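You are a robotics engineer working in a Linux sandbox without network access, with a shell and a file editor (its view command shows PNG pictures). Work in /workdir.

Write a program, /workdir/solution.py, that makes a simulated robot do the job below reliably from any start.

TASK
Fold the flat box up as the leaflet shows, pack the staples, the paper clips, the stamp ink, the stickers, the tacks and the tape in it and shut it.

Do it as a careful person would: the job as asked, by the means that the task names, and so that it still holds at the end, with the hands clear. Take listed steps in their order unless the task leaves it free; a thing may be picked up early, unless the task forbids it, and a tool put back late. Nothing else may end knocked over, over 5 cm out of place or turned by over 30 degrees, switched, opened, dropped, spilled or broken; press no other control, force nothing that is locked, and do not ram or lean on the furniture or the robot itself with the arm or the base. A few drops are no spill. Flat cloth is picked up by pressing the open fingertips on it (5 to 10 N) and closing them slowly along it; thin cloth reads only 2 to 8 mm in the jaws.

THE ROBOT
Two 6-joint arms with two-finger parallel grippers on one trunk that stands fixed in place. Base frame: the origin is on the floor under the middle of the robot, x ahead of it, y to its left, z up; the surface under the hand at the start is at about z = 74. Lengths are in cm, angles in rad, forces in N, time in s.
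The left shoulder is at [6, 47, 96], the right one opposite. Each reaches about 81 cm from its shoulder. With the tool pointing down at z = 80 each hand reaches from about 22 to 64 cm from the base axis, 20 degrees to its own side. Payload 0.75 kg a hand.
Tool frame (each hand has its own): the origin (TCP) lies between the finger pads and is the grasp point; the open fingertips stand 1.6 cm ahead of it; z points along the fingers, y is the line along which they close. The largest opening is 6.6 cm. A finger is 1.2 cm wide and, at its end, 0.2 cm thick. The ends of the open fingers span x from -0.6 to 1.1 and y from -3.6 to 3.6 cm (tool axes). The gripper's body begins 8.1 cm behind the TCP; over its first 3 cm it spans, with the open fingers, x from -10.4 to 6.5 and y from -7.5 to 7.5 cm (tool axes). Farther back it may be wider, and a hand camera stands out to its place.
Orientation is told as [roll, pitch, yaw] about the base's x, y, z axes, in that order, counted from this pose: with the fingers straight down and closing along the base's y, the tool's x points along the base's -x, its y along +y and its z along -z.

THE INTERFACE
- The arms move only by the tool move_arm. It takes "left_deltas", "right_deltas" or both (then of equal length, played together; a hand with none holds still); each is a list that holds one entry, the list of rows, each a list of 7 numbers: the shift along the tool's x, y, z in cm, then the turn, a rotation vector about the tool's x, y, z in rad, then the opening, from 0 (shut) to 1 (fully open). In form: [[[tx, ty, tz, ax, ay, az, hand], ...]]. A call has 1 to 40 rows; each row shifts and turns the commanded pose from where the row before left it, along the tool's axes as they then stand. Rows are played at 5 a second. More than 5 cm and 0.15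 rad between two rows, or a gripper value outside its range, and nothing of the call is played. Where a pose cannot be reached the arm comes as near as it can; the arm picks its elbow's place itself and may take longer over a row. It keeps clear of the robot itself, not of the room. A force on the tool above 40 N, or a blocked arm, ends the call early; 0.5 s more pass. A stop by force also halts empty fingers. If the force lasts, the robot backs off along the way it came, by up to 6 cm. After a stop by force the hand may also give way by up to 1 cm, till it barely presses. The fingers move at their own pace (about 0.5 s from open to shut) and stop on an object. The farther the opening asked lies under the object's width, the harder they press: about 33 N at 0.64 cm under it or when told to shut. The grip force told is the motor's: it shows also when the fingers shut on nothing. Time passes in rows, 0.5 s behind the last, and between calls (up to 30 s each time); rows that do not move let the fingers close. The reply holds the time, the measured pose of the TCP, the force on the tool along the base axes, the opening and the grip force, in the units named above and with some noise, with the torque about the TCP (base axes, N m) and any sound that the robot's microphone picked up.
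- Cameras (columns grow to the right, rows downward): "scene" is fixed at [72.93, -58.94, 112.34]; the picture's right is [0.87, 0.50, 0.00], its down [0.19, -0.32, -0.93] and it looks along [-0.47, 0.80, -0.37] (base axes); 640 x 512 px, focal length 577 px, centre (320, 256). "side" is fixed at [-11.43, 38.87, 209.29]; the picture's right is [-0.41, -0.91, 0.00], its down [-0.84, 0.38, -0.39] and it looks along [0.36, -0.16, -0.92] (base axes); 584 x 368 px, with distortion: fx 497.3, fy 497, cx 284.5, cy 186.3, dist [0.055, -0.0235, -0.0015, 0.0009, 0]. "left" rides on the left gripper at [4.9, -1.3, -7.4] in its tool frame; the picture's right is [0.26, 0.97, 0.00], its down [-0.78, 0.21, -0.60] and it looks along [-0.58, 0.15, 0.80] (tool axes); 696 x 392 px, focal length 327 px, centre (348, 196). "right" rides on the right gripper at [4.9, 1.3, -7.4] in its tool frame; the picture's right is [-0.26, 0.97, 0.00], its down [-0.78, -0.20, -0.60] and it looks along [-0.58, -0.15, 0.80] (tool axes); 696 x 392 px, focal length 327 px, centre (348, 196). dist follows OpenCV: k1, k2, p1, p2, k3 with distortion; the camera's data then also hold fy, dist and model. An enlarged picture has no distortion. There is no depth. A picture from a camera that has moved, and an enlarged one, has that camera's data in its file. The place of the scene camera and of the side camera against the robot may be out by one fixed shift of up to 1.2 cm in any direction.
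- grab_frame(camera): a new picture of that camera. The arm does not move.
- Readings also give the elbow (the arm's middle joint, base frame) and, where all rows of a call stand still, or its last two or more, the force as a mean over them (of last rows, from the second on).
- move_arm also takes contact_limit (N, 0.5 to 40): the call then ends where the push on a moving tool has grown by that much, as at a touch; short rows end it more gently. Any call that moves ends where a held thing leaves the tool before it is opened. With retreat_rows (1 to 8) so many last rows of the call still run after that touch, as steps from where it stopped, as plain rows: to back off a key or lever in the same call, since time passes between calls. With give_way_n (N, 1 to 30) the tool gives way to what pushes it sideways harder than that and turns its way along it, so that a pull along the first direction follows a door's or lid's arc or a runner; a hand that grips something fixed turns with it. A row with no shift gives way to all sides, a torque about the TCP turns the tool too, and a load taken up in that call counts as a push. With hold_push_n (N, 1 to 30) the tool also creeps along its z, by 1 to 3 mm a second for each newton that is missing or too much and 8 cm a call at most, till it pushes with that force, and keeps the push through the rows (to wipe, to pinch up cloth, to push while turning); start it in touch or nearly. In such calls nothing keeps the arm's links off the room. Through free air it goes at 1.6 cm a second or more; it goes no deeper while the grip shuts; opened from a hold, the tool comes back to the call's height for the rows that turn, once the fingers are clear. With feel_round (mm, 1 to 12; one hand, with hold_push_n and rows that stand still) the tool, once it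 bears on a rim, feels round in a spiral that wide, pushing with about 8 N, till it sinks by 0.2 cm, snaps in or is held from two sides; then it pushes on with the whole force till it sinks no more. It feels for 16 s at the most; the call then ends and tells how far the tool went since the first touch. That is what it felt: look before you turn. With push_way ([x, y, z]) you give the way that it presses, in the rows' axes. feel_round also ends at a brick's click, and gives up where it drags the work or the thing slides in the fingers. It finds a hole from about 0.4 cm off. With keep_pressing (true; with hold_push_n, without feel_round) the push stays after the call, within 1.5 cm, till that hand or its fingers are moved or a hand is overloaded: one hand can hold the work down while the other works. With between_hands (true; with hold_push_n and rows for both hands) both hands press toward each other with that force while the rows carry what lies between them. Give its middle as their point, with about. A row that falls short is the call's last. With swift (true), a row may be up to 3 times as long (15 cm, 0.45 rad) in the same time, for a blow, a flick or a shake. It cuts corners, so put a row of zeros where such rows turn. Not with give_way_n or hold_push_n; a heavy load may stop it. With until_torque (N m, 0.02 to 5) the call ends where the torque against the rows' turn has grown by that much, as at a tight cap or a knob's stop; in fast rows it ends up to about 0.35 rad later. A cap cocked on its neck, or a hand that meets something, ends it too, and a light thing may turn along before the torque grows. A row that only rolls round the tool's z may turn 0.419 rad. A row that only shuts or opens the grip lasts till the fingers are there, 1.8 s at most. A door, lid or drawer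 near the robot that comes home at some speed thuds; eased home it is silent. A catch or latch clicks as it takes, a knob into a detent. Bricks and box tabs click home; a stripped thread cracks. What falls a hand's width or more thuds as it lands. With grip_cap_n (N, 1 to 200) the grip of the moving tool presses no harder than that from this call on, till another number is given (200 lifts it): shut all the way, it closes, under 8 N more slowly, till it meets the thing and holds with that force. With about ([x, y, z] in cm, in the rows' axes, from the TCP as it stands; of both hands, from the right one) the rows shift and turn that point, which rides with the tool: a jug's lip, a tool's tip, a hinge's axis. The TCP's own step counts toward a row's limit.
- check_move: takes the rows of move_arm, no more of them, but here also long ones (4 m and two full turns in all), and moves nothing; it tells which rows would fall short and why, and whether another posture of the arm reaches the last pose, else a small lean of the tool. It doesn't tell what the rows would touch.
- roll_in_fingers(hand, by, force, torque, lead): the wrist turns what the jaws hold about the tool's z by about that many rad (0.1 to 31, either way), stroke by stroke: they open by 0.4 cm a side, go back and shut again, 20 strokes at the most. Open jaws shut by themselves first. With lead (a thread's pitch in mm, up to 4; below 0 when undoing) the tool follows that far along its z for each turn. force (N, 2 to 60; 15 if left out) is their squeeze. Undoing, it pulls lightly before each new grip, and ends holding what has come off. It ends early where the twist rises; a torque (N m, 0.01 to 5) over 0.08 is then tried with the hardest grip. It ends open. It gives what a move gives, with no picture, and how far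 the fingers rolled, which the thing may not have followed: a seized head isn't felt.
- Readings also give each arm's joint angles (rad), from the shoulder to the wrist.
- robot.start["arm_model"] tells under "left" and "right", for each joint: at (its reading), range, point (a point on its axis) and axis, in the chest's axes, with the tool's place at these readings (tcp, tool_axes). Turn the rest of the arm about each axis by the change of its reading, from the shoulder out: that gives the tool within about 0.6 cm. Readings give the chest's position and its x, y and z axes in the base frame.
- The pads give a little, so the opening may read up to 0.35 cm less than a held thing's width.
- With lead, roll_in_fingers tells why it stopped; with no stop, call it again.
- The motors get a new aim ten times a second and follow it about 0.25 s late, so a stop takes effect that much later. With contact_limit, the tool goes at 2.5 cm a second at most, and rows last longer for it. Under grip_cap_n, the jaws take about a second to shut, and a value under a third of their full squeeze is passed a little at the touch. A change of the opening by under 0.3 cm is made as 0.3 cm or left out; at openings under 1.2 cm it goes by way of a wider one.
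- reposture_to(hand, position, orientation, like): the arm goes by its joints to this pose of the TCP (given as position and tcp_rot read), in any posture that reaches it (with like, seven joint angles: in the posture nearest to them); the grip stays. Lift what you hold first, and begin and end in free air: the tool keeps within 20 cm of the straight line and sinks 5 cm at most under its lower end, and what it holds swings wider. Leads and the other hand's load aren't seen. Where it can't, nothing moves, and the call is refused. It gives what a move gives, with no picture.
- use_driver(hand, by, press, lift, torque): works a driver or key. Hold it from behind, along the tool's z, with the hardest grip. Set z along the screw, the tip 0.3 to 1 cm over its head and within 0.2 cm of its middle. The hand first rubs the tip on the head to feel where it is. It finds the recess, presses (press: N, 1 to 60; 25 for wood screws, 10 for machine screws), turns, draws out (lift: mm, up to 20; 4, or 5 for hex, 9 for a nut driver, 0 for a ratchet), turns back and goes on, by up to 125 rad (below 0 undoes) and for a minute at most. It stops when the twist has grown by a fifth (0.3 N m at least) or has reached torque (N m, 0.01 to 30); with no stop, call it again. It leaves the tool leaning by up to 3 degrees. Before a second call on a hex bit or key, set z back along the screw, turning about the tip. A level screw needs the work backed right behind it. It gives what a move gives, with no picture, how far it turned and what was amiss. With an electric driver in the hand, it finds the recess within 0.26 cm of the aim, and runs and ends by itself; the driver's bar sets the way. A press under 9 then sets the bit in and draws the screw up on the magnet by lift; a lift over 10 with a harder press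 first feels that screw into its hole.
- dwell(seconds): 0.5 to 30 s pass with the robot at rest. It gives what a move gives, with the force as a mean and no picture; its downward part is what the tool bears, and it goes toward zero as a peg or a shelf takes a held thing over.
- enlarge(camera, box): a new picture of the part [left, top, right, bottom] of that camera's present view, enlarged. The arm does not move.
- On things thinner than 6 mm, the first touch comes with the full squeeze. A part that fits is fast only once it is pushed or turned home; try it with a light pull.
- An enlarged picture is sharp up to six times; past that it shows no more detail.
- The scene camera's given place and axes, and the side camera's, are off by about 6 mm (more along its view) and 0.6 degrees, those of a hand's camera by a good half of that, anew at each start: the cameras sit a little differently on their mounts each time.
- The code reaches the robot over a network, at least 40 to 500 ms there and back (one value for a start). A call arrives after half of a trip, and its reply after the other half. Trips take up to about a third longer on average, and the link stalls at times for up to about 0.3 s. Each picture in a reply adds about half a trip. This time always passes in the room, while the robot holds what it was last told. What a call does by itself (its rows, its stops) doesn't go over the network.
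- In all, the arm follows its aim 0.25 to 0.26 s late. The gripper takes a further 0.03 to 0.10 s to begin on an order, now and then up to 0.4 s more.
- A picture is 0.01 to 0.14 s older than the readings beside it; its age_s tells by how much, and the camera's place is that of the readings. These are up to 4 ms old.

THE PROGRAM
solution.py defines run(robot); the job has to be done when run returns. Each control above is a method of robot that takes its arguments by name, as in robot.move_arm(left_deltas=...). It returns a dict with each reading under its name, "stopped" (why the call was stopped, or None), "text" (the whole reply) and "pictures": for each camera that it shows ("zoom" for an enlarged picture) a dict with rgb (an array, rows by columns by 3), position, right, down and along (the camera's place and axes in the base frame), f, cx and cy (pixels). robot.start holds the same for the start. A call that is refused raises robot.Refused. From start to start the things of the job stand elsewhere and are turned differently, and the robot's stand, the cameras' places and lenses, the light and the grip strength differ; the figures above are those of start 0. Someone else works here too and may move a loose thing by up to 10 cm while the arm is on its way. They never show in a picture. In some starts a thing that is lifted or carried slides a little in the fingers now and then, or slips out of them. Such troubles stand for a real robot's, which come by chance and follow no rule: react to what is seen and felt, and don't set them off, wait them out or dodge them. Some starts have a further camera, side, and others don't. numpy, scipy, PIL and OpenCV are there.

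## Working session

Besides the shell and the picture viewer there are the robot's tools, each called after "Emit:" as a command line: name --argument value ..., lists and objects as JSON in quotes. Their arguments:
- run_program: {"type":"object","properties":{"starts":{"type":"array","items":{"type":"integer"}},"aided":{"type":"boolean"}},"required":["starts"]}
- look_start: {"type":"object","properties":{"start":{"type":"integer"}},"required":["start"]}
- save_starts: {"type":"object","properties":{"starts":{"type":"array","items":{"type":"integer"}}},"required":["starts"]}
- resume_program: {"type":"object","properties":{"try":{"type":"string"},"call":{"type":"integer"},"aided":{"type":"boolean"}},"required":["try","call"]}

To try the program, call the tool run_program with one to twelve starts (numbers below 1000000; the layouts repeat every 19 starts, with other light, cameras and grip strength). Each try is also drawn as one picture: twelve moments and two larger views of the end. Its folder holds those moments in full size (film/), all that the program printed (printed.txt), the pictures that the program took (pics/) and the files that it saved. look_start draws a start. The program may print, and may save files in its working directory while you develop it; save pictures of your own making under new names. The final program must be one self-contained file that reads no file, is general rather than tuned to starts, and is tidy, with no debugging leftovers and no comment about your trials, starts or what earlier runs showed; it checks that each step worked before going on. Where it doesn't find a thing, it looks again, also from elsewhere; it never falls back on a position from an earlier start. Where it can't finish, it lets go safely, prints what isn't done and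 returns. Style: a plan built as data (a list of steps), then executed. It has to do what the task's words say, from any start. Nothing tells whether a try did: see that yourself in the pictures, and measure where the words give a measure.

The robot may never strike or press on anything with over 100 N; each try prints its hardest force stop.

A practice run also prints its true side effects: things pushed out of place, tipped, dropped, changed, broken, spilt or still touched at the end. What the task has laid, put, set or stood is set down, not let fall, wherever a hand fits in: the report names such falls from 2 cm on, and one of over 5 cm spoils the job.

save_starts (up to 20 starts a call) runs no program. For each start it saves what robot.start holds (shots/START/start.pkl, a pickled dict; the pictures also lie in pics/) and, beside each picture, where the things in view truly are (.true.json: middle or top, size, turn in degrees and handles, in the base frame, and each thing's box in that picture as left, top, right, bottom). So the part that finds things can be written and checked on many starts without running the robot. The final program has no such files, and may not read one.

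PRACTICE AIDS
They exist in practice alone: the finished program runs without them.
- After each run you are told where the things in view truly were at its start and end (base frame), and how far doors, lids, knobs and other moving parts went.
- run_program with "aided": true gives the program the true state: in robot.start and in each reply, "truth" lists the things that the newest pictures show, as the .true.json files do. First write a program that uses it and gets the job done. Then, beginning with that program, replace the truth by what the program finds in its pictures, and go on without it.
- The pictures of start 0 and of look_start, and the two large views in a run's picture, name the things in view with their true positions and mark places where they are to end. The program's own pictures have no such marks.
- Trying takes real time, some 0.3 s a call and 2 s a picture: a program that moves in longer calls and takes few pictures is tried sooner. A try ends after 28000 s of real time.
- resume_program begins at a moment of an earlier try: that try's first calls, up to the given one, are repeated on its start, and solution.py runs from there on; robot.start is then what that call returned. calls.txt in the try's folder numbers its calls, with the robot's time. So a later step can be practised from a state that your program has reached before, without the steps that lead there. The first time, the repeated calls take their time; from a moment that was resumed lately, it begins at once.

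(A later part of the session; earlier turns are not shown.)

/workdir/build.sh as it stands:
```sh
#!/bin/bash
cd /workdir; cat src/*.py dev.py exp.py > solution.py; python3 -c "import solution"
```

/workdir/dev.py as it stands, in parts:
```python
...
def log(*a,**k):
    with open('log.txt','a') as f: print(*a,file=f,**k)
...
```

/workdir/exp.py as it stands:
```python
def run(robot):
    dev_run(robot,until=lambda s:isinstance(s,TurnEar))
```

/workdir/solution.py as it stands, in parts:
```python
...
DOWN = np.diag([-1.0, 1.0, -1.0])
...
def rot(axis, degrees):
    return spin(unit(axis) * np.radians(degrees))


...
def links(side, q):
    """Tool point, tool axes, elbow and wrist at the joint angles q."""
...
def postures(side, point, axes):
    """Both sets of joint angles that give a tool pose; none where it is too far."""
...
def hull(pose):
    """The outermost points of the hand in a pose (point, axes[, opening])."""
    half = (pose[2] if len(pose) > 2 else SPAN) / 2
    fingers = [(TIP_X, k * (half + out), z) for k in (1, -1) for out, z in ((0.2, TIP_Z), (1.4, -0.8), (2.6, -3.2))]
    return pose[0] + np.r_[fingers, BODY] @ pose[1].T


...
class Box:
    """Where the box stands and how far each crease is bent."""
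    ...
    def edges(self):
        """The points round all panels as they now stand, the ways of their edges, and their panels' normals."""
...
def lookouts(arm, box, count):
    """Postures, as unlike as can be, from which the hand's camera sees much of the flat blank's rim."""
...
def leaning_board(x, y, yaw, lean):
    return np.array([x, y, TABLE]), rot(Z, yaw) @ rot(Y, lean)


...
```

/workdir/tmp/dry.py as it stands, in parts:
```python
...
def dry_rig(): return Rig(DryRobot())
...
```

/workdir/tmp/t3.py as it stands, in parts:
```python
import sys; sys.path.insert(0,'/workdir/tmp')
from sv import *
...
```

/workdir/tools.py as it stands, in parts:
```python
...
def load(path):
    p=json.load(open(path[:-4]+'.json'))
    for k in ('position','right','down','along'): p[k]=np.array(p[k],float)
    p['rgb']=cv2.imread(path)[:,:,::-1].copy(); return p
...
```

```bash
cd /workdir; cat src/80_steps.py
```

```text
# ---------------------------------------------------------------- the steps

class Job:
    """The robot and all that is known of the things."""

    def __init__(self, robot):
        self.rig = Rig(robot)
        self.left, self.right, self.room = self.rig.left, self.rig.right, self.rig.room
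        self.box, self.views, self.goods = None, [], {}

    @property
    def above(self):
        return self.box.above if self.box else TABLE + 14

    def let_go(self):
        """Opens the fingers and draws both hands out of the work; a thing that is still held is set down first."""
        for arm in (self.right, self.left):
            arm.push = Arm.push
            try:
                point, axes = forward(arm.side, arm.goal)
                if arm.squeeze == 20 and arm.opening == 0 and arm.reading("opening") > 1.5:
                    arm.move((np.r_[point[:2], TABLE + 2], axes), contact_limit=8)
                if point[2] < self.above + 6:
                    arm.grip(max(arm.opening, min(arm.reading("opening") + 2, SPAN)), grip_cap_n=200)
                    arm.move(backed(forward(arm.side, arm.goal), 6))
                arm.park(self.above)
            except Trouble:
                arm.resync()


class Step:
    """Something to get done: what the hands need room for, how it is looked at, when it is done, and one try at it."""

    tries, tried = 4, 0

    def needs(self, box):
        return []

    def look(self, job):
        pass


class FindBlank(Step):
    name, tries = "find the flat box", 3

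    def done(self, job):
        return job.box is not None

    def attempt(self, job):
        job.views = [overlook(arm, *OVERLOOKS[arm.side][self.tried]) for arm in (job.left, job.right)]
        scene = View(job.rig.robot.grab_frame(camera="scene")["pictures"]["scene"])
        box, fit = max(map(spot_blank, [*job.views, scene]), key=lambda found: found[1])
        if fit < 0.3:
            raise Trouble("the flat box is not in view")
        job.room.leaflet = leaning_board(box.edges()[0][:, 0].max() - 1, box.origin[1] + 6, 0, 25)
        job.right.park()
        matches = []
        for arm in (job.left, job.right):
            for q in lookouts(arm, box, 6):
                view = look_from(arm, q, box.above)
                rim = lock_on_blank(view, spot_blank(view, box)[0])
                job.views.append(view)
                if len(rim[0]) > 25:
                    matches.append((view, rim))
                    misfits = calibrate(job.rig, box, matches)
            arm.park()
        if len(matches) > 7 and misfits.max() > 1.5:
            del matches[int(misfits.argmax())]
            misfits = calibrate(job.rig, box, matches)
        log('misfits',misfits,[len(m[1][0]) for m in matches])
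        if len(matches) < 7 or misfits.max() > 2.0:
            raise Trouble("the pictures of the flat box do not agree")
        job.box = box


class FindSurroundings(Step):
    name, tries = "find the leaflet and the tray", 3

    def done(self, job):
        return job.room.table is not None

    def attempt(self, job):
        box, room = job.box, job.room
        foot = room.leaflet[0] + [0, (0, -12, 12)[self.tried], 0]
        places = stations(job.left, [foot + [6, 0, 9]], (34, 42), box.above, list(product(range(-60, 61, 15), (-25, -10), (0,))))
        places.sort(key=lambda q: forward("left", q)[0][1])
        job.views += [look_from(job.left, places[int(share * len(places))], box.above) for share in (0.05, 0.5, 0.95) if places]
        job.left.park()
        job.views.append(overlook(job.right, *OVERLOOKS["right"][1 + self.tried]))
        job.right.park()
        for view in job.views:
            view.point, view.axes = view.arm.camera(view.joints)
        room.tray, leaflet = find_tray(job.views), find_leaflet(box, job.views)
        if room.tray is None or (leaflet is None and self.tried < self.tries - 1):
            raise Trouble("the tray or the leaflet is not in view")
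        room.leaflet = leaflet or room.leaflet
        corners = [room.tray[0] + room.tray[1][:, :2] @ (TRAY_HALF * signs) for signs in product((1, -1), repeat=2)]
        corners += [leaflet[0] + k * 20 * leaflet[1][:, 1] + 12 * X for k in (1, -1) if leaflet]
        room.table, job.views = ConvexHull(np.r_[corners, box.edges()[0]][:, :2]).equations, []


class Raise(Step):
    """Creases a flap and leaves it standing."""

    tries, press = 9, 16
    FLAPS = {  # A place on the crease, the way out, the width; the angle that is enough, and how far it is bent for that.
        "left side": ((-10.15, 0), (-1, 0), 5.35, 78, 150),
        "right side": ((10.15, 0), (1, 0), 5.35, 78, 150),
        "inner wall": ((0, -14.65), (0, -1), 5.15, 10, 40),
        "left lid wing": ((-9.7, 23), (-1, 0), 4.55, 87, 164),
        "right lid wing": ((9.7, 23), (1, 0), 4.55, 87, 164),
        "lid flap": ((0, 30.45), (0, 1), 4.5, 50, 106),
    }

    def __init__(self, flap):
        self.name, self.flap = f"raise the {flap}", flap
        *self.shape, self.enough, self.to = self.FLAPS[flap]

    def angle(self, box):
        return box.bend[self.flap] if box.bend[self.flap] > 12 else 0

    def needs(self, box):
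        return [("left", [Flap(box, *self.shape, sense).key_poses(self.angle(box)) for sense in (1, -1)])]

    def look(self, job):
        inspect(job.left, job.box, [self.flap], [self.flap])

    def done(self, job):
        return job.box.bend[self.flap] >= self.enough

    def attempt(self, job):
        box, arm, angle = job.box, job.left, self.angle(job.box)
        flap = min((Flap(box, *self.shape, sense) for sense in (1, -1)), key=lambda flap: arm.effort(flap.key_poses(angle)))
        flap.press, hinge = self.press, flap.hinge.copy()
        flap.name,flap.hinge0=self.flap,hinge.copy() #dev
        arm.begin(flap.key_poses(angle), SPAN, box.above)
        reached = lever(arm, flap, angle, 0.4) if angle < 30 else fold(arm, flap, angle, 0.4, self.to)
        self.press, box.origin = flap.press, box.at(flap.hinge - hinge)
        box.bend[self.flap] = max(rest_after(reached or 0), angle)


class MakeWay(Raise):
    """Raises a flap before its turn if the box cannot otherwise be slid to where a later step needs it."""

    def __init__(self, flap, later):
        super().__init__(flap)
        self.later, self.wanted = later, None

    def look(self, job):
        if self.wanted is None:
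            self.wanted = best_places(job.room, job.box, [self.later])[1].max(initial=-1) < 0.8
        if self.wanted:
            super().look(job)

    def needs(self, box):
        return super().needs(box) if self.wanted else []

    def done(self, job):
        return not self.wanted or super().done(job)


class TurnEar(Step):
    def __init__(self, hand, end):
        self.ear, self.side, self.signs = f"{hand} {end} ear", f"{hand} side", (HANDED[hand], -1 if end == "front" else 1)
        self.name = f"turn in the {self.ear}"

    def needs(self, box):
        upright = box.in_state(box.state)
        upright.bend[self.side] = max(upright.bend[self.side], 78)
        return [("left", [ear_path(upright, *self.signs, sense)[::4] for sense in (1, -1)])]

    def look(self, job):
        inspect(job.left, job.box, [self.ear], [self.ear, self.side])

    def done(self, job):
        return job.box.bend[self.ear] > 70

    def attempt(self, job):
        box, arm = job.box, job.left
        sense = min((1, -1), key=lambda k: arm.effort(ear_path(box, *self.signs, k)[::4]))
        path = ear_path(box, *self.signs, sense)
        arm.begin(path, 4.5, box.above)
        pinch(arm, path[0], 4.5)
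        arm.move(*path[1:], turn=0.147)
        arm.hold(3)
        arm.move(*[on_ear(box, *self.signs, sense, a, 80) for a in np.linspace(154, 90, 7)[1:]], on_ear(box, *self.signs, sense, 90, 92), turn=0.147)
        arm.grip(3.0)
        box.bend[self.ear] = 86


class RollFrontWall(Step):
    """The left hand holds the box down while the right one rolls the front wall over the ears; then the left one presses it shut."""

    name = "roll the front wall over the ears"

    def needs(self, box):
        return [("left", [[on_floor(box, 0, 3.5, -X)]]), ("right", [roll_path(box)[1::3]]), ("left", [[astride_front(box, 7, -8, 2, SPAN)]])]

    def look(self, job):
        inspect(job.left, job.box, ["front wall", "inner wall"], ["front wall", "inner wall"], TABLE + 15 * (self.tried > 0))

    def done(self, job):
        bend = job.box.bend
        return bend["front wall"] > 78 and bend["wall top"] + bend["inner wall"] > 140

    def attempt(self, job):
        box, left, right = job.box, job.left, job.right
        *path, bearing, lifted, away = roll_path(box)
        left.begin([on_floor(box, 0, 3.5, -X)], SPAN, box.above)
        hold_down(left, on_floor(box, 0, 3.5, -X), 18)
        left.push = Arm.push
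        right.begin(path, 0, box.above)
        right.move(path[0])
        right.settle()
        right.move(*path[1:], step=1.5)
        right.push = (-Z * 5, 0.0)
        right.move(bearing, step=1.0)
        say('rolled',right,box) #dev
        box.bend.update({"front wall": 90, "wall top": 85, "inner wall": 90})
        down = [astride_front(box, 7, -7.7, z, SPAN) for z in (6.5, 2.2)]
        left.begin(down, SPAN, box.above - 1)
        left.move(*down)
        left.move(astride_front(box, 7, -8.1, 2, 3.0), step=0.5)
        right.push = Arm.push
        right.move(lifted, away)
        left.move(astride_front(box, 7, -8.35, 2, 1.4), step=0.4)
        left.grip(0)
        left.hold(3)
        say('pinched',left,box) #dev
        right.park(box.above)
        left.grip(4)


class ClickTabs(Step):
    name = "click the inner wall's tabs home"
    PLACES = ((0, 12), (5.6, 14), (-5.6, 14), (0, 18))

    def needs(self, box):
        return [("left", [[astride_front(box, u, -8.35, 0.8, 3, lean) for u, lean in self.PLACES[:3]]])]

    def look(self, job):
        if self.tried and not self.done(job):
            inspect(job.left, job.box, ["front wall"], ["front wall"])

    def done(self, job):
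        return job.rig.clicks >= 2

    def attempt(self, job):
        box, arm, (u, lean) = job.box, job.left, self.PLACES[self.tried]
        upright = astride_front(box, u, -8.35, 0.8, 0)
        arm.begin([upright], 3.5, box.above)
        arm.move(astride_front(box, u, -8.35, 0.8, 3.5))
        arm.settle()
        pinch(arm, upright, 3.5)
        arm.move(astride_front(box, u, -8.35, 0.8, 0, lean), turn=0.05)
        arm.move(upright, turn=0.08)
        arm.grip(3.5)


class Pack(Step):
    """Sets one of the goods in the box; what the left hand cannot reach, the right one first brings nearer."""

    tries = 7

    def __init__(self, good):
        self.name, self.good = f"pack the {good}", good

    def needs(self, box):
        slot = box.at(*GOODS[self.good][2], CARD)
        return [("left", [[backed(pose, 9), pose] for pose in (grasp(slot, box.yaw + turn, 0, 5) for turn in (0, 180))])]

    def others(self, job):
        return [good for good in job.goods.values() if good.name != self.good]

    def spot(self, job, view):
        """Notes the goods that a picture shows well; tells whether this step's own is among them."""
        seen = {name: spot_good(job.room, job.box, view, name) for name in GOODS}
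        job.goods.update({name: found[0] for name, found in seen.items() if found and found[1] > 0.72})
        log('[',seen[self.good] and f'{seen[self.good][1]:.2f}',']',end=' ')
        return seen[self.good] is not None and seen[self.good][1] > 0.72

    def look_at(self, job, place, turn):
        arm = job.left if np.linalg.norm((place - SHOULDER["left"])[:2]) < 59 else job.right
        (job.right if arm is job.left else job.left).park(job.above)
        places = stations(arm, [place], (22, 27) if turn == 0 else (30, 36), job.above)

        def cost(q):
            away, eye = np.abs(q - arm.goal).max(), arm.camera(q - arm.offset)[0]
            return 0.3 * away + 2 * (turn > 0 and away < 0.4) - 3 * unit(eye - place)[2]

        return bool(places) and self.spot(job, look_from(arm, min(places, key=cost), job.above))

    def look(self, job):
        if not self.tried:
            inspect(job.left, job.box, ["base"])
        last = job.goods[self.good].place if self.good in job.goods else job.room.tray[0]
        tray, box = job.room.tray[0], job.box.origin
        around = [last, last, box, (box + tray) / 2, tray, box + 14 * X, box - 14 * X, tray + 14 * X, tray - 14 * X, tray - 14 * Y, box + 20 * Y]
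        for turn, place in enumerate(around):
            if self.look_at(job, place, turn):
                found = job.goods[self.good].place
                if np.linalg.norm(found - place) < 6 or self.look_at(job, found, 0):
                    return
        job.goods.pop(self.good, None)
        raise Trouble(f"the {self.good} cannot be found")

    def done(self, job):
        return job.goods[self.good].inside(job.box)

    def attempt(self, job):
        good, others = job.goods[self.good], self.others(job)
        direct = packing(job.rig, job.box, good, others)
        arm, other = (job.left, job.right) if direct else (job.right, job.left)
        taking, putting, width = direct or handing(job.rig, job.box, good, others)
        other.park(job.above)
        arm.begin([backed(taking, 6), taking], SPAN, job.above)
        arm.move((*backed(taking, 5)[:2], SPAN))
        arm.settle()
        if not self.spot(job, arm.picture()) or np.linalg.norm(job.goods[self.good].place - good.place) > 1.0:
            return
        arm.move(backed((taking[0] + job.goods[self.good].place - good.place, *taking[1:]), 3))
        take(arm, (taking[0] + job.goods[self.good].place - good.place, *taking[1:]), width)
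        job.goods[self.good].place = good.place + (putting[0] - taking[0]) * [1, 1, 0]
        put(arm, putting, width, job.above if direct else TABLE + 8)


class StandLid(Step):
    """The right hand holds the box while the left one lifts the lid by a wing and then carries it over from behind."""

    name, tries = "stand the back wall up with the lid", 3
    SCOOP = ((8, 0, 40), (18, 2, 40), (30, 4, 35), (46, 8, 25), (62, 12, 15), (78, 16, 10), (88, 22, 10), (90, 34, 10))

    @staticmethod
    def holds(box):
        return [[backed(pose, 7), pose] for pose in (on_side(box, -1, -3, 45, sense) for sense in (1, -1))]

    @staticmethod
    def lifts(box):
        return [[on_wing(box, 1, lift, sense) for lift in range(0, 71, 10)] for sense in (1, -1)]

    def scoops(self, box):
        paths = [[behind_lid(box, *state, sense) for state in self.SCOOP] for sense in (1, -1)]
        return [[(path[0][0] + box.axes @ [0, 3.5, 0.3], *path[0][1:]), *path] for path in paths]

    def needs(self, box):
        return [("right", self.holds(box)), ("left", [path[::2] for path in self.lifts(box)]), ("left", [path[::2] for path in self.scoops(box)])]

    def look(self, job):
        inspect(job.left, job.box, ["lid", "left side"], ["back wall", "lid"])

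    def done(self, job):
        return job.box.bend["back wall"] > 35

    def attempt(self, job):
        box, left, right = job.box, job.left, job.right
        hold = right.easiest(self.holds(box))
        right.begin(hold, 3.5, TABLE + 14)
        right.move((*hold[0][:2], 3.5))
        pinch(right, hold[1], 3.5)
        if box.bend["back wall"] < 15:
            lift = left.easiest(self.lifts(box))
            left.begin([backed(lift[0], 5), *lift], 3.5, TABLE + 12)
            left.move((*backed(lift[0], 5)[:2], 3.5))
            pinch(left, lift[0], 3.5)
            left.move(*lift)
            left.hold(4)
            left.move(*lift[-2:2:-1])
            left.grip(3.5)
            left.move(backed(lift[3][:2], 6))
            say('lifted',left,box) #dev
        scoop = left.easiest(self.scoops(box))
        left.begin(scoop, 0, TABLE + 19)
        left.move(*scoop)
        left.hold(4)
        left.move(*scoop[-2:3:-1])
        left.shift(box.axes @ [0, 4, 4])
        box.bend.update({"back wall": 53, "lid": 14})
        right.grip(3.5)
        right.move(hold[0][:2])
        right.park(TABLE + 14)


class ShutLid(Step):
    """The left hand brings the lid down while the right one tucks its flap in behind the front wall."""

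    name = "shut the lid"
    OVER = ((40, 12), (45, 20), (55, 35), (70, 42), (85, 50), (90, 58), (90, 68))

    def overs(self, box):
        paths = [[astride_lid(box, *state, sense) for state in self.OVER] for sense in (1, -1)]
        return [[(path[0][0] + box.axes @ [0, 9, 0], *path[0][1:]), *path] for path in paths]

    @staticmethod
    def tucks(box):
        return [[from_front(box, place, sense) for place in ((-11, 5), (-9.1, 3.5), (-12.5, 10), (-6.9, 6.4))] for sense in (1, -1)]

    def needs(self, box):
        return [("left", [path[::2] for path in self.overs(box)]), ("right", self.tucks(box))]

    def look(self, job):
        inspect(job.left, job.box, ["lid", "front wall"], ["back wall", "lid"])

    def done(self, job):
        return job.box.bend["back wall"] > 80 and job.box.bend["lid"] > 84

    def attempt(self, job):
        box, left, right = job.box, job.left, job.right
        tucks, overs = self.tucks(box), self.overs(box)
        tuck, over = right.easiest(tucks), left.easiest(overs)
        front, back = 1 if tuck is tucks[0] else -1, 1 if over is overs[0] else -1
        right.begin(tuck, 0, TABLE + 10)
        right.move(tuck[0])
        right.settle()
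        right.move(tuck[1])
        left.begin(over, SPAN, box.above)
        left.move(over[0])
        left.settle()
        left.move(*over[1:])
        right.move(*[from_front(box, place, front) for place in ((-12, 5.5), (-12.5, 10), on_flap(68, 35))])
        right.settle()
        say('ready',right,box) #dev
        right.move(*[from_front(box, on_flap(68, bend), front) for bend in (60, 75, 90, 102, 113)], step=0.5)
        say('in',right,box) #dev
        angles = np.linspace(68, 81, 13)[1:]
        job.rig.together([astride_lid(box, 90, angle + 1, back) for angle in angles],
                         [from_front(box, np.clip(on_flap(angle, 113), [-9, 6.4], [-6.9, 99]), front) for angle in angles])
        say('down',right,box) #dev
        right.move(from_front(box, (-12, 9), front))
        left.move(astride_lid(box, 90, 93, back), step=0.4)
        left.hold(3)
        say('home',left,box) #dev
        left.move(astride_lid(box, 90, 50, back))
        box.bend.update({"back wall": 90, "lid": 90, "lid flap": 87})
        left.rise(TABLE + 15)
        right.park(TABLE + 12)
        left.hold(5)
```

```bash
cd /workdir; ./build.sh; cat > logs.sh <<'E'
#!/bin/bash
# usage: logs.sh N [width] [tail] -> logs of the newest N runs
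for d in $(ls -d /workdir/runs/* | tail -${1:-1}); do echo; echo "=== $d  $(tail -1 $d/printed.txt | cut -c1-120)"; cut -c1-${2:-330} $d/log.txt | grep -v '^\s*$' | tail -${3:-200}; done
E
chmod +x logs.sh
```

```text
(no output)
```

Emit:
run_program --starts '[11,14]' --aided true

```text
start 11: the program ran to its end; ended at 349 s after 194 calls; force stops 0; side effects: none; picture: runs/089_start11/film.png
truly, at the start (base frame, cm): flat box middle [42.7, 23.6, 74.1], turned -3.0 degrees; staples middle [33.3, -20.1, 75.3], turned -22.0 degrees; flat box inside top [42.7, 23.8, 74.3], turned -3.0 degrees; paper clips middle [41.3, -23.9, 75.4], turned -29.0 degrees; stamp ink middle [36.6, -13.1, 75.7], turned -23.0 degrees; stickers middle [44.6, -16.8, 75.3], turned -27.0 degrees; tacks middle [39.9, -6.0, 75.4], turned -20.0 degrees; tape middle [47.9, -9.7, 75.3], turned -28.0 degrees; grey goods tray middle [40.6, -14.9, 74.6], turned -25.0 degrees; flat box left front ear middle [29.3, 13.0, 74.1], turned to -0.0 degrees (shut 90.0, open 0.0); flat box inner wall middle [41.8, 6.4, 74.1], turned to -0.0 degrees (shut 90.0, open 0.0); flat box wall top middle [41.9, 9.3, 74.1], turned to -0.0 degrees (shut 90.0, open 0.0); flat box front wall middle [42.1, 12.3, 74.1], turned to -0.0 degrees (shut 90.0, open 0.0); flat box left side middle [29.9, 24.3, 74.1], turned to 0.0 degrees (shut 90.0, open 0.0); flat box right front ear middle [54.9, 11.7, 74.1], turned to -0.0 degrees (shut 90.0, open 0.0); flat box left back ear middle [30.5, 35.5, 74.1], turned to 0.0 degrees (shut 90.0, open 0.0)
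truly, at the end (base frame, cm): flat box middle [37.8, 33.6, 74.1], turned -7.0 degrees; staples middle [33.3, -20.1, 75.3], turned -22.0 degrees; flat box inside top [37.8, 33.8, 74.3], turned -7.0 degrees; paper clips middle [41.3, -23.9, 75.4], turned -29.0 degrees; stamp ink middle [36.6, -13.1, 75.7], turned -23.0 degrees; stickers middle [44.6, -16.8, 75.3], turned -27.0 degrees; tacks middle [39.9, -6.0, 75.4], turned -20.0 degrees; tape middle [47.9, -9.7, 75.3], turned -28.0 degrees; flat box left back ear middle [26.6, 46.5, 74.2], turned to 0.2 degrees (shut 90.0, open 0.0); flat box left side middle [25.1, 35.3, 74.2], turned to 0.3 degrees (shut 90.0, open 0.0); flat box back wall middle [39.3, 44.9, 74.2], turned to 0.0 degrees (shut 90.0, open 0.0); flat box right side middle [48.2, 32.3, 76.8], turned to 83.3 degrees (shut 90.0, open 0.0); flat box right back ear middle [51.3, 42.7, 76.6], turned to -36.1 degrees (shut 90.0, open 0.0); flat box left lid wing middle [29.0, 57.4, 74.2], turned to 0.0 degrees (shut 90.0, open 0.0); flat box lid middle [40.7, 55.6, 74.2], turned to -0.0 degrees (shut 90.0, open 0.0); flat box left front ear middle [23.7, 24.1, 74.2], turned to 0.5 degrees (shut 90.0, open 0.0)
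truly, parts that move: flat box left front ear turns from 90 (shut) to 0 (open) degrees: -0 at the start, -0 to 0.5 on the way, 0.5 at the end; flat box inner wall turns from 90 (shut) to 0 (open) degrees: -0 at the start, -0 to -0 on the way, 0 at the end; flat box wall top turns from 90 (shut) to 0 (open) degrees: -0 at the start, -0 to -0 on the way, -0 at the end; flat box front wall turns from 90 (shut) to 0 (open) degrees: -0 at the start, -0 to 0.3 on the way, 0 at the end; flat box left side turns from 90 (shut) to 0 (open) degrees: 0 at the start, 0 to 0.3 on the way, 0.3 at the end; flat box right front ear turns from 90 (shut) to 0 (open) degrees: -0 at the start, -63.4 to -0 on the way, -36.1 at the end; flat box left back ear turns from 90 (shut) to 0 (open) degrees: 0 at the start, 0 to 0.2 on the way, 0.2 at the end; flat box back wall turns from 90 (shut) to 0 (open) degrees: -0 at the start, -0.3 to 0.2 on the way, 0 at the end

start 14: the program ran to its end; ended at 114 s after 56 calls; force stops 0; side effects: none; picture: runs/089_start14/film.png
truly, at the start (base frame, cm): flat box middle [28.2, 28.9, 74.1], turned -18.0 degrees; staples middle [40.4, -17.6, 75.3], turned 46.0 degrees; flat box inside top [28.3, 29.1, 74.3], turned -18.0 degrees; paper clips middle [46.8, -11.6, 75.4], turned 39.0 degrees; stamp ink middle [35.1, -11.8, 75.7], turned 45.0 degrees; stickers middle [41.5, -5.9, 75.3], turned 41.0 degrees; tacks middle [29.8, -6.1, 75.4], turned 48.0 degrees; tape middle [36.2, -0.1, 75.3], turned 40.0 degrees; flat box right side middle [40.4, 25.0, 74.1], turned to 0.0 degrees (shut 90.0, open 0.0); flat box right front ear middle [36.9, 14.3, 74.1], turned to -0.0 degrees (shut 90.0, open 0.0); flat box front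 wall middle [24.7, 18.1, 74.1], turned to -0.0 degrees (shut 90.0, open 0.0); flat box wall top middle [23.8, 15.3, 74.1], turned to -0.0 degrees (shut 90.0, open 0.0); flat box inner wall middle [22.9, 12.5, 74.1], turned to -0.0 degrees (shut 90.0, open 0.0); flat box right back ear middle [43.9, 35.7, 74.1], turned to 0.0 degrees (shut 90.0, open 0.0); flat box leaflet middle [58.7, 34.9, 87.3], turned -95.0 degrees; flat box back wall middle [31.7, 39.7, 74.1], turned to -0.0 degrees (shut 90.0, open 0.0)
truly, at the end (base frame, cm): flat box middle [28.2, 28.9, 74.1], turned -18.0 degrees; staples middle [40.4, -17.6, 75.3], turned 46.0 degrees; flat box inside top [28.3, 29.1, 74.3], turned -18.0 degrees; paper clips middle [46.8, -11.6, 75.4], turned 39.0 degrees; stamp ink middle [35.1, -11.8, 75.7], turned 45.0 degrees; stickers middle [41.5, -5.9, 75.3], turned 41.0 degrees; tacks middle [29.8, -6.1, 75.4], turned 48.0 degrees; tape middle [36.2, -0.1, 75.3], turned 40.0 degrees; flat box back wall middle [31.7, 39.7, 74.1], turned to -0.0 degrees (shut 90.0, open 0.0); flat box lid middle [35.1, 50.0, 74.1], turned to 0.0 degrees (shut 90.0, open 0.0); flat box left back ear middle [19.5, 43.6, 74.1], turned to 0.0 degrees (shut 90.0, open 0.0); flat box right back ear middle [43.9, 35.7, 74.1], turned to 0.0 degrees (shut 90.0, open 0.0); flat box left lid wing middle [24.0, 53.9, 74.1], turned to 0.0 degrees (shut 90.0, open 0.0); flat box left side middle [16.0, 32.9, 74.1], turned to 0.0 degrees (shut 90.0, open 0.0); flat box right lid wing middle [46.3, 46.7, 74.1], turned to 0.0 degrees (shut 90.0, open 0.0); flat box right side middle [40.4, 25.0, 74.1], turned to 0.0 degrees (shut 90.0, open 0.0)
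truly, parts that move: flat box right side turns from 90 (shut) to 0 (open) degrees: 0 at the start, 0 to 0 on the way, 0 at the end; flat box right front ear turns from 90 (shut) to 0 (open) degrees: -0 at the start, -0 to -0 on the way, -0 at the end; flat box front wall turns from 90 (shut) to 0 (open) degrees: -0 at the start, -0 to -0 on the way, -0 at the end; flat box wall top turns from 90 (shut) to 0 (open) degrees: -0 at the start, -0 to -0 on the way, -0 at the end; flat box inner wall turns from 90 (shut) to 0 (open) degrees: -0 at the start, -0 to -0 on the way, -0 at the end; flat box right back ear turns from 90 (shut) to 0 (open) degrees: 0 at the start, 0 to 0 on the way, 0 at the end; flat box back wall turns from 90 (shut) to 0 (open) degrees: -0 at the start, -0 to -0 on the way, -0 at the end; flat box left side turns from 90 (shut) to 0 (open) degrees: 0 at the start, 0 to 0 on the way, 0 at the end
```

```bash
cd /workdir; ./logs.sh 2
```

```text
=== /workdir/runs/089_start11  
@0
#0 t=0 find the flat box /0 misfits [0.43 0.31 0.38 0.37 0.35 0.37 0.4  0.23 0.32 0.36 0.28 0.7 ] [123, 123, 118, 98, 173, 191, 163, 201, 189, 184, 140, 107]
#34 t=68 find the flat box /1 box=42.5,23.3,-3 gauge [-0.2  -0.3  -0.05] -0.3 err=0.0,0.0,0.0 
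@34
#34 t=68 find the leaflet and the tray /0 box=42.5,23.3,-3 err=0.0,0.0,0.0 tray 0.72 41.0 -15.0 153
#44 t=84 find the leaflet and the tray /1 box=42.5,23.3,-3 err=0.0,0.0,0.0 leaflet [60.  33.8] yaw -3.7 lean 30 true [60.3 33.3] -93.0 true [ 40.2 -15.2] -25.0 
@44[fit 0.94 d 0.18 s 0.1] [fit 0.97 d 0.12 s 0.1] 
#48 t=90 raise the right side /0 box=42.6,23.4,-3 err=0.1,0.1,0.3 RS=1(0) 
  slide [42.59 23.39 -3.17] -> [41. 36.  0.] margin 0.4 -> 2.5
[fit 0.94 d 0.21 s 1.5] [fit 0.97 d 0.13 s 1.5] [fit 0.98 d 0.10 s 1.4] 
#59 t=109 raise the right side /0 box=40.7,32.9,-7 err=0.0,0.1,-0.0 RS=2(0) | press o=6.5 F=20 a=0 h=0.1 | shut o=6.1 F=19 a=0 h=-0.1 | tilt 56 o=5.0 F=26 a=51 h=-0.8
[fit 0.94 d 0.23 s 0.5] [fit 0.97 d 0.14 s 0.4] [fit 0.98 d 0.12 s 0.5] 
#77 t=145 raise the right side /1 box=39.7,33.1,-7 err=0.1,0.0,0.5 RS=25(25) | press o=6.4 F=23 a=23 h=-0.4 | shut o=6.1 F=22 a=24 h=-0.1 | tilt 109 o=3.5 F=17 a=103 h=-0.6
[fit 0.95 d 0.13 s 0.7] [fit 0.97 d 0.10 s 0.7] 
#92 t=177 raise the right side /2 box=38.4,33.3,-7 err=0.1,0.1,0.1 RS=54(57) | press o=6.6 F=25 a=57 h=-0.0 | over 150 o=2.0 F=24 a=150 h=-0.1 <<#99 stopped in row 3 (left hand): the held thing left the tool; the commanded pose is now the measured one>> | held o=1.7 F=1 a=155 h=-0.0 STOP | back o=5.3 F=9 a=86 h=-0.1 STOP
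[fit 0.65 d 0.17 s 0.6 wide] [fit 0.64 d 0.15 s 0.7 wide] [fit 0.69 d 0.19 s 0.4 wide] [fit 0.75 d 0.12 s 0.6 wide] [fit 0.74 d 0.12 s 0.6 wide] [fit 0.74 d 0.12 s 0.6 wide] 
  !! TROUBLE the box is not seen clearly
[fit 0.57 d 0.78 s 1.0 wide] [fit 0.63 d 0.14 s 0.7 wide] [fit 0.73 d 0.12 s 0.7 wide] [fit 0.74 d 0.12 s 0.6 wide] [fit 0.75 d 0.13 s 0.5 wide] [fit 0.74 d 0.14 s 0.5 wide] 
  !! TROUBLE the box is not seen clearly
[fit 0.59 d 0.77 s 1.0 wide] [fit 0.63 d 0.14 s 0.6 wide] [fit 0.71 d 0.12 s 0.6 wide] [fit 0.74 d 0.12 s 0.6 wide] [fit 0.73 d 0.12 s 0.6 wide] [fit 0.74 d 0.12 s 0.6 wide] 
  !! TROUBLE the box is not seen clearly
[fit 0.56 d 1.15 s 1.3 wide] [fit 0.64 d 0.13 s 0.6 wide] [fit 0.73 d 0.11 s 0.6 wide] [fit 0.74 d 0.13 s 0.5 wide] [fit 0.75 d 0.13 s 0.5 wide] [fit 0.74 d 0.14 s 0.6 wide] 
  !! TROUBLE the box is not seen clearly
[fit 0.58 d 0.75 s 1.0 wide] [fit 0.63 d 0.14 s 0.7 wide] [fit 0.72 d 0.11 s 0.6 wide] [fit 0.75 d 0.12 s 0.6 wide] [fit 0.73 d 0.12 s 0.6 wide] [fit 0.75 d 0.12 s 0.6 wide] 
  !! TROUBLE the box is not seen clearly
[fit 0.59 d 1.13 s 1.3 wide] [fit 0.63 d 0.13 s 0.6 wide] [fit 0.72 d 0.11 s 0.6 wide] [fit 0.75 d 0.12 s 0.6 wide] [fit 0.74 d 0.13 s 0.6 wide] [fit 0.74 d 0.12 s 0.6 wide] 
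  !! TROUBLE the box is not seen clearly
[fit 0.65 d 1.20 s 1.2 wide] [fit 0.64 d 0.15 s 0.6 wide] [fit 0.69 d 0.13 s 0.6 wide] [fit 0.75 d 0.14 s 0.5 wide] [fit 0.74 d 0.16 s 0.5 wide] [fit 0.74 d 0.15 s 0.5 wide] 
  !! TROUBLE the box is not seen clearly
FAILED raise the right side the box is not seen clearly
t 348.4

=== /workdir/runs/089_start14  
@0
#0 t=0 find the flat box /0 <<#15 left hand out of reach, approached as far as the arm can: row 16 (row 16: the arm would meet the robot's body; short by 1.9 cm and 0.052 rad)>> 
  !! TROUBLE the left hand was stopped on its way
#17 t=33 find the flat box /1 <<#34 left hand out of reach, approached as far as the arm can: row 27 (row 27: the arm would meet the robot's body; short by 0.5 cm and 0.052 rad)>> 
  !! TROUBLE the left hand was stopped on its way
#36 t=74 find the flat box /2 <<#54 left hand out of reach, approached as far as the arm can: row 16 (row 16: the arm would meet the robot's body; short by 1.9 cm and 0.052 rad)>> 
  !! TROUBLE the left hand was stopped on its way
#56 t=114 find the flat box /3 
FAILED find the flat box the left hand was stopped on its way
t 114.3
```

```bash
cd /workdir; ls runs/089_start11 runs/089_start11/film; sed -n 90,106p runs/089_start11/calls.txt | cut -c1-200; grep -h "ear turns" runs/0[2-7]*/printed.txt 2>/dev/null | head -3; ls runs/089_start11/pics | sed -n 20,45p | tr '\n' ' '
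```

```text
runs/089_start11:
calls.txt
film
film.png
log.txt
pics
printed.txt
solution.py
states.pkl

runs/089_start11/film:
00_0s.png
01_13s.png
02_46s.png
03_68s.png
04_88s.png
05_113s.png
06_139s.png
07_177s.png
08_211s.png
09_250s.png
10_311s.png
11_349s.png
90 174.4 s grab_frame
91 176.7 s move_arm
92 177.0 s grab_frame
93 180.5 s move_arm
94 181.9 s move_arm
95 183.1 s move_arm
96 184.1 s move_arm
97 185.5 s move_arm
98 188.9 s move_arm
99 190.6 s move_arm
100 193.2 s move_arm
101 194.9 s move_arm
102 196.1 s move_arm
103 198.6 s move_arm
104 199.6 s reposture_to
105 199.9 s grab_frame
106 202.7 s move_arm
017_left.png 020_left.json 020_left.png 022_left.json 022_left.png 025_left.json 025_left.png 029_right.json 029_right.png 031_right.json 031_right.png 034_right.json 034_right.png 036_right.json 036_right.png 039_right.json 039_right.png 041_right.json 041_right.png 045_left.json 045_left.png 048_left.json 048_left.png 050_left.json 050_left.png 054_right.json 
```

View /workdir/runs/089_start11/film.png

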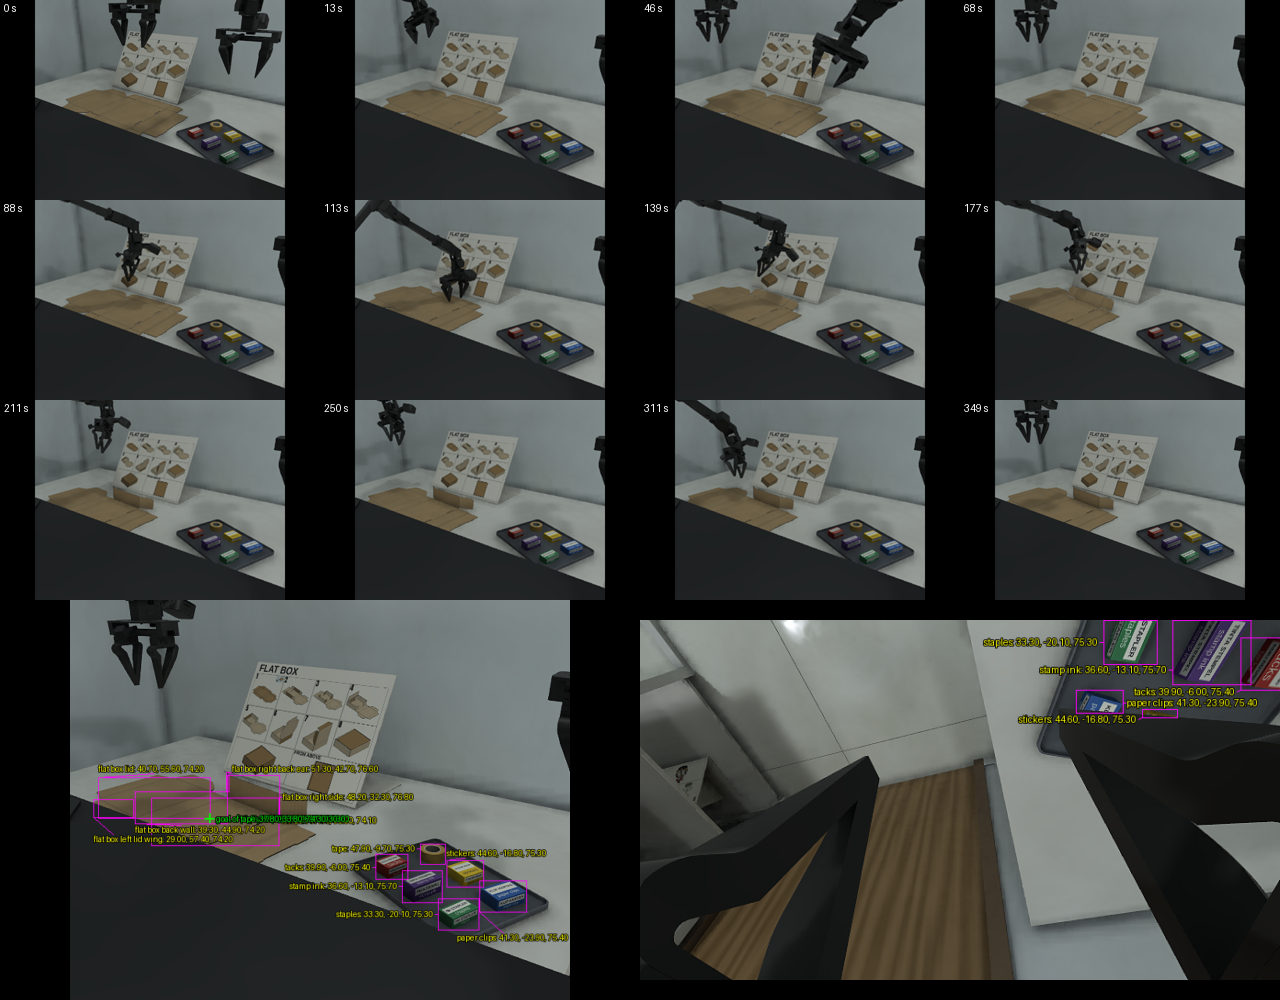

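```bash
cd /workdir; grep -o "[LR][FB]E=-[0-9]*" runs/*/log.txt | sort | uniq -c | sort -k2 | awk '{print $2}' | tr '\n' ' ' | cut -c1-1500; echo; grep -h "over 1[45]" runs/0[3-8]*/log.txt | cut -c1-220 | head -20; diff <(sed -n '/^def fold/,/^def /p' src_bak2/*.py | head -50) <(sed -n '/^def fold/,/^def /p' src/60_folding.py)
```

```text
runs/017_start11/log.txt:LBE=-1 runs/017_start11/log.txt:LBE=-3 runs/017_start11/log.txt:LFE=-1 runs/017_start11/log.txt:LFE=-3 runs/018_start11/log.txt:LBE=-1 runs/018_start11/log.txt:LBE=-3 runs/018_start11/log.txt:LBE=-6 runs/018_start11/log.txt:LFE=-1 runs/018_start11/log.txt:LFE=-3 runs/018_start11/log.txt:LFE=-6 runs/020_start11/log.txt:LBE=-1 runs/020_start11/log.txt:LFE=-1 runs/027_start11/log.txt:RBE=-1 runs/027_start11/log.txt:RFE=-1 runs/028_start11/log.txt:RBE=-1 runs/028_start11/log.txt:RFE=-1 runs/029_start11/log.txt:RBE=-1 runs/029_start11/log.txt:RFE=-1 runs/030_start11/log.txt:RBE=-1 runs/030_start11/log.txt:RFE=-1 runs/033_start11/log.txt:RBE=-1 runs/034_start11/log.txt:RBE=-1 runs/035_start11/log.txt:LBE=-19 runs/035_start11/log.txt:LBE=-27 runs/035_start11/log.txt:LBE=-4 runs/035_start11/log.txt:LBE=-9 runs/035_start11/log.txt:LFE=-19 runs/035_start11/log.txt:LFE=-27 runs/035_start11/log.txt:LFE=-4 runs/035_start11/log.txt:LFE=-9 runs/035_start11/log.txt:RBE=-1 runs/035_start11/log.txt:RBE=-13 runs/035_start11/log.txt:RBE=-15 runs/035_start11/log.txt:RBE=-16 runs/035_start11/log.txt:RBE=-7 runs/035_start11/log.txt:RFE=-1 runs/035_start11/log.txt:RFE=-13 runs/035_start11/log.txt:RFE=-15 runs/035_start11/log.txt:RFE=-16 runs/035_start11/log.txt:RFE=-7 runs/036_start11/log.txt:RBE=-1 runs/036_start11/log.txt:RBE=-3 runs/036_start11/log.txt:RBE=-4 runs/036_start11/log.txt:RFE=-1 runs/036_start11/log.txt:RFE=-3 runs/036_start11/log.txt:RFE=-4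 runs/037_start11/l

| press in=-2.5,0.37 o=6.55 t=-2 F=27 g=0 a=40 h=-0.2 | over 150 in=-2.3,0.41 o=1.33 t=51 F=27 g=5 a=142 h=0.1 | back in=-3.0,0.46 o=5.62 t=22 F=8 g=0 a=74 h=-0.6
| press in=-3.8,0.40 o=6.51 t=-3 F=22 g=0 a=52 h=-2.0 | over 154 in=-3.6,0.48 o=1.29 t=50 F=24 g=0 a=135 h=-2.0 | back in=-3.9,0.49 o=5.55 t=11 F=17 g=0 a=71 h=-2.2
| press in=-5.4,0.37 o=6.55 t=-2 F=23 g=0 a=74 h=0.1 | over 154 in=-4.9,0.67 o=2.85 t=36 F=22 g=10 a=142 h=0.2 | back in=-5.3,0.40 o=6.25 t=0 F=6 g=1 a=78 h=-0.1
| press in=-2.8,0.44 o=6.47 t=-3 F=24 g=0 a=34 h=-0.6 | over 146 in=-2.8,0.55 o=1.33 t=49 F=26 g=12 a=141 h=-0.7 | back in=-2.8,0.48 o=5.55 t=25 F=15 g=0 a=72 h=-0.8
| press in=-5.6,0.44 o=6.44 t=-3 F=32 g=0 a=72 h=-0.3 | over 154 in=-5.3,0.75 o=2.55 t=36 F=16 g=6 a=141 h=-1.1 | back in=-5.7,0.43 o=6.10 t=-0 F=15 g=2 a=77 h=-1.2
| press in=-5.8,0.39 o=6.47 t=-2 F=22 g=0 a=77 h=-0.1 | over 150 in=-5.7,0.67 o=3.15 t=34 F=14 g=6 a=142 h=-0.7 | held in=-5.8,0.58 o=3.11 t=34 F=12 g=4 a=146 h=-0.7 | back in=-6.0,0.42 o=6.59 t=-1 F=16 g=1 a=87 h=-0.9
| press in=-6.9,0.43 o=6.44 t=-3 F=22 g=0 a=87 h=-0.8 | over 150 in=-6.6,0.57 o=3.81 t=26 F=12 g=3 a=145 h=-0.8 | back in=-7.0,0.40 o=6.40 t=-1 F=15 g=2 a=87 h=-1.0
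| press in=-5.5,0.36 o=6.51 t=-2 F=24 g=0 a=77 h=0.1 | over 150 in=-5.0,0.68 o=2.96 t=36 F=19 g=8 a=143 h=0.2 | held in=-5.1,0.48 o=2.89 t=35 F=16 g=6 a=148 h=0.2 | back in=-5.4,0.36 o=6.07 t=0 F=4 g=0 a=87 h=-0.2
| press in=-5.9,0.43 o=6.51 t=-3 F=20 g=0 a=77 h=-0.1 | over 150 in=-5.6,0.81 o=3.07 t=34 F=17 g=7 a=143 h=-0.6 | held in=-5.8,0.59 o=3.00 t=34 F=15 g=4 a=147 h=-0.6 | back in=-6.0,0.45 o=6.07 t=-0 F=16 g=1 a=87 h=-0.7
| press in=-3.5,0.51 o=6.40 t=-3 F=26 g=0 a=39 h=0.1 STOP | over 155 in=-3.6,0.34 o=1.15 t=49 F=24 g=0 a=156 h=-0.2 STOP | held in=-3.6,0.38 o=0.89 t=49 F=22 g=0 a=162 h=-0.2 STOP | back in=-3.5,0.46 o=4.88 t=25 F=8 g=0 
#92 t=177 raise the right side /2 box=38.4,33.3,-7 err=0.1,0.1,0.1 RS=54(57) | press o=6.6 F=25 a=57 h=-0.0 | over 150 o=2.0 F=24 a=150 h=-0.1 <<#99 stopped in row 3 (left hand): the held thing left the tool; the command
36c36
< def turn_ear(arm, box, s, t, begin=0, to=154):
---
> def ear_path(box, s, t, sense, to=154):
```

```bash
cd /workdir; cat tmp/dry.py; cat > tmp/t4.py <<'E'
import sys; sys.path.insert(0,'/workdir'); sys.path.insert(0,'/workdir/tmp')
from solution import *
from dry import *
rig=dry_rig()
box=Box(28,29,74,-18); rig.room.leaflet=leaning_board(box.edges()[0][:, 0].max() - 1, box.origin[1] + 6, 0, 25)
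arm=rig.left; arm.goal=postures('left',np.array([27.,30,109]),rot(Y,18)@DOWN)[0]
for q in lookouts(arm,box,6):
    p,A,e,w=links('left',q); print(q,p,A[:,2],e,w, hull((p,A))[:,0].min())
E
python3 tmp/t4.py; sed -n 8,18p runs/089_start14/calls.txt; python3 -c "
import json,glob
for f in sorted(glob.glob('runs/089_start14/pics/*left.json'))[:8]: print(f,json.load(open(f))['position'])"
```

```text
import sys; sys.path.insert(0,'/workdir')
from solution import *
import solution, pickle
from solution import _U
class DryRobot:
    def __init__(s): s.start=pickle.load(open('/workdir/shots/11/start.pkl','rb'))
def dry_rig(): return Rig(DryRobot())
solution.log=print
[0.61 0.18 1.74 0.24 1.59 0.57] [29.99 24.38 96.07] [-0.42  0.   -0.91] [ 15.3   40.51 124.41] [ 38.43  24.38 114.17] 27.971508929611762
[ 0.96 -0.89  2.58 -0.6   1.55 -0.66] [20.25 46.28 99.73] [ 0.42  0.38 -0.82] [ -5.19  63.12 119.47] [ 11.81  38.63 116.14] 8.382997816311264
[-0.14  0.59  1.26 -0.08  1.78 -2.29] [46.38 54.41 91.58] [-0.48  0.01 -0.88] [ 27.54  50.12 117.5 ] [ 56.03  54.25 109.06] 43.25725946725301
[-0.83 -0.68  2.42  0.61  1.43  0.74] [ 24.7   50.64 101.61] [ 0.42 -0.38 -0.82] [ -3.63  36.41 123.04] [ 16.26  58.29 118.02] 12.83445646816027
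[ 1.18  0.76  0.67 -0.11  1.95  2.73] [26.75  1.44 98.34] [ 0.    0.26 -0.97] [ 15.5   23.78 113.51] [ 26.75  -3.72 117.63] 19.24763204064297
[ 1.97 -1.12  2.7  -0.5   1.5   2.46] [12.1  36.95 96.84] [ 0.41 -0.25 -0.88] [ 15.62  69.5  114.37] [  3.83  41.91 114.32] 2.1096544321417987
8 8.9 s move_arm
9 12.9 s move_arm
10 13.2 s grab_frame
11 19.0 s move_arm
12 19.2 s grab_frame
13 24.2 s move_arm
14 24.4 s grab_frame
15 28.7 s move_arm
16 31.7 s move_arm
17 32.6 s reposture_to
18 35.2 s move_arm
runs/089_start14/pics/000_left.json [31.11, 20.09, 106.62]
runs/089_start14/pics/003_left.json [24.43, 28.96, 117.79]
runs/089_start14/pics/012_left.json [13.11, 51.68, 105.25]
runs/089_start14/pics/015_left.json [23.26, 51.5, 110.16]
runs/089_start14/pics/018_left.json [27.43, -1.46, 94.47]
runs/089_start14/pics/024_left.json [29.93, 12.88, 113.83]
runs/089_start14/pics/032_left.json [27.29, -1.55, 94.42]
runs/089_start14/pics/035_left.json [23.16, 51.5, 110.34]
```

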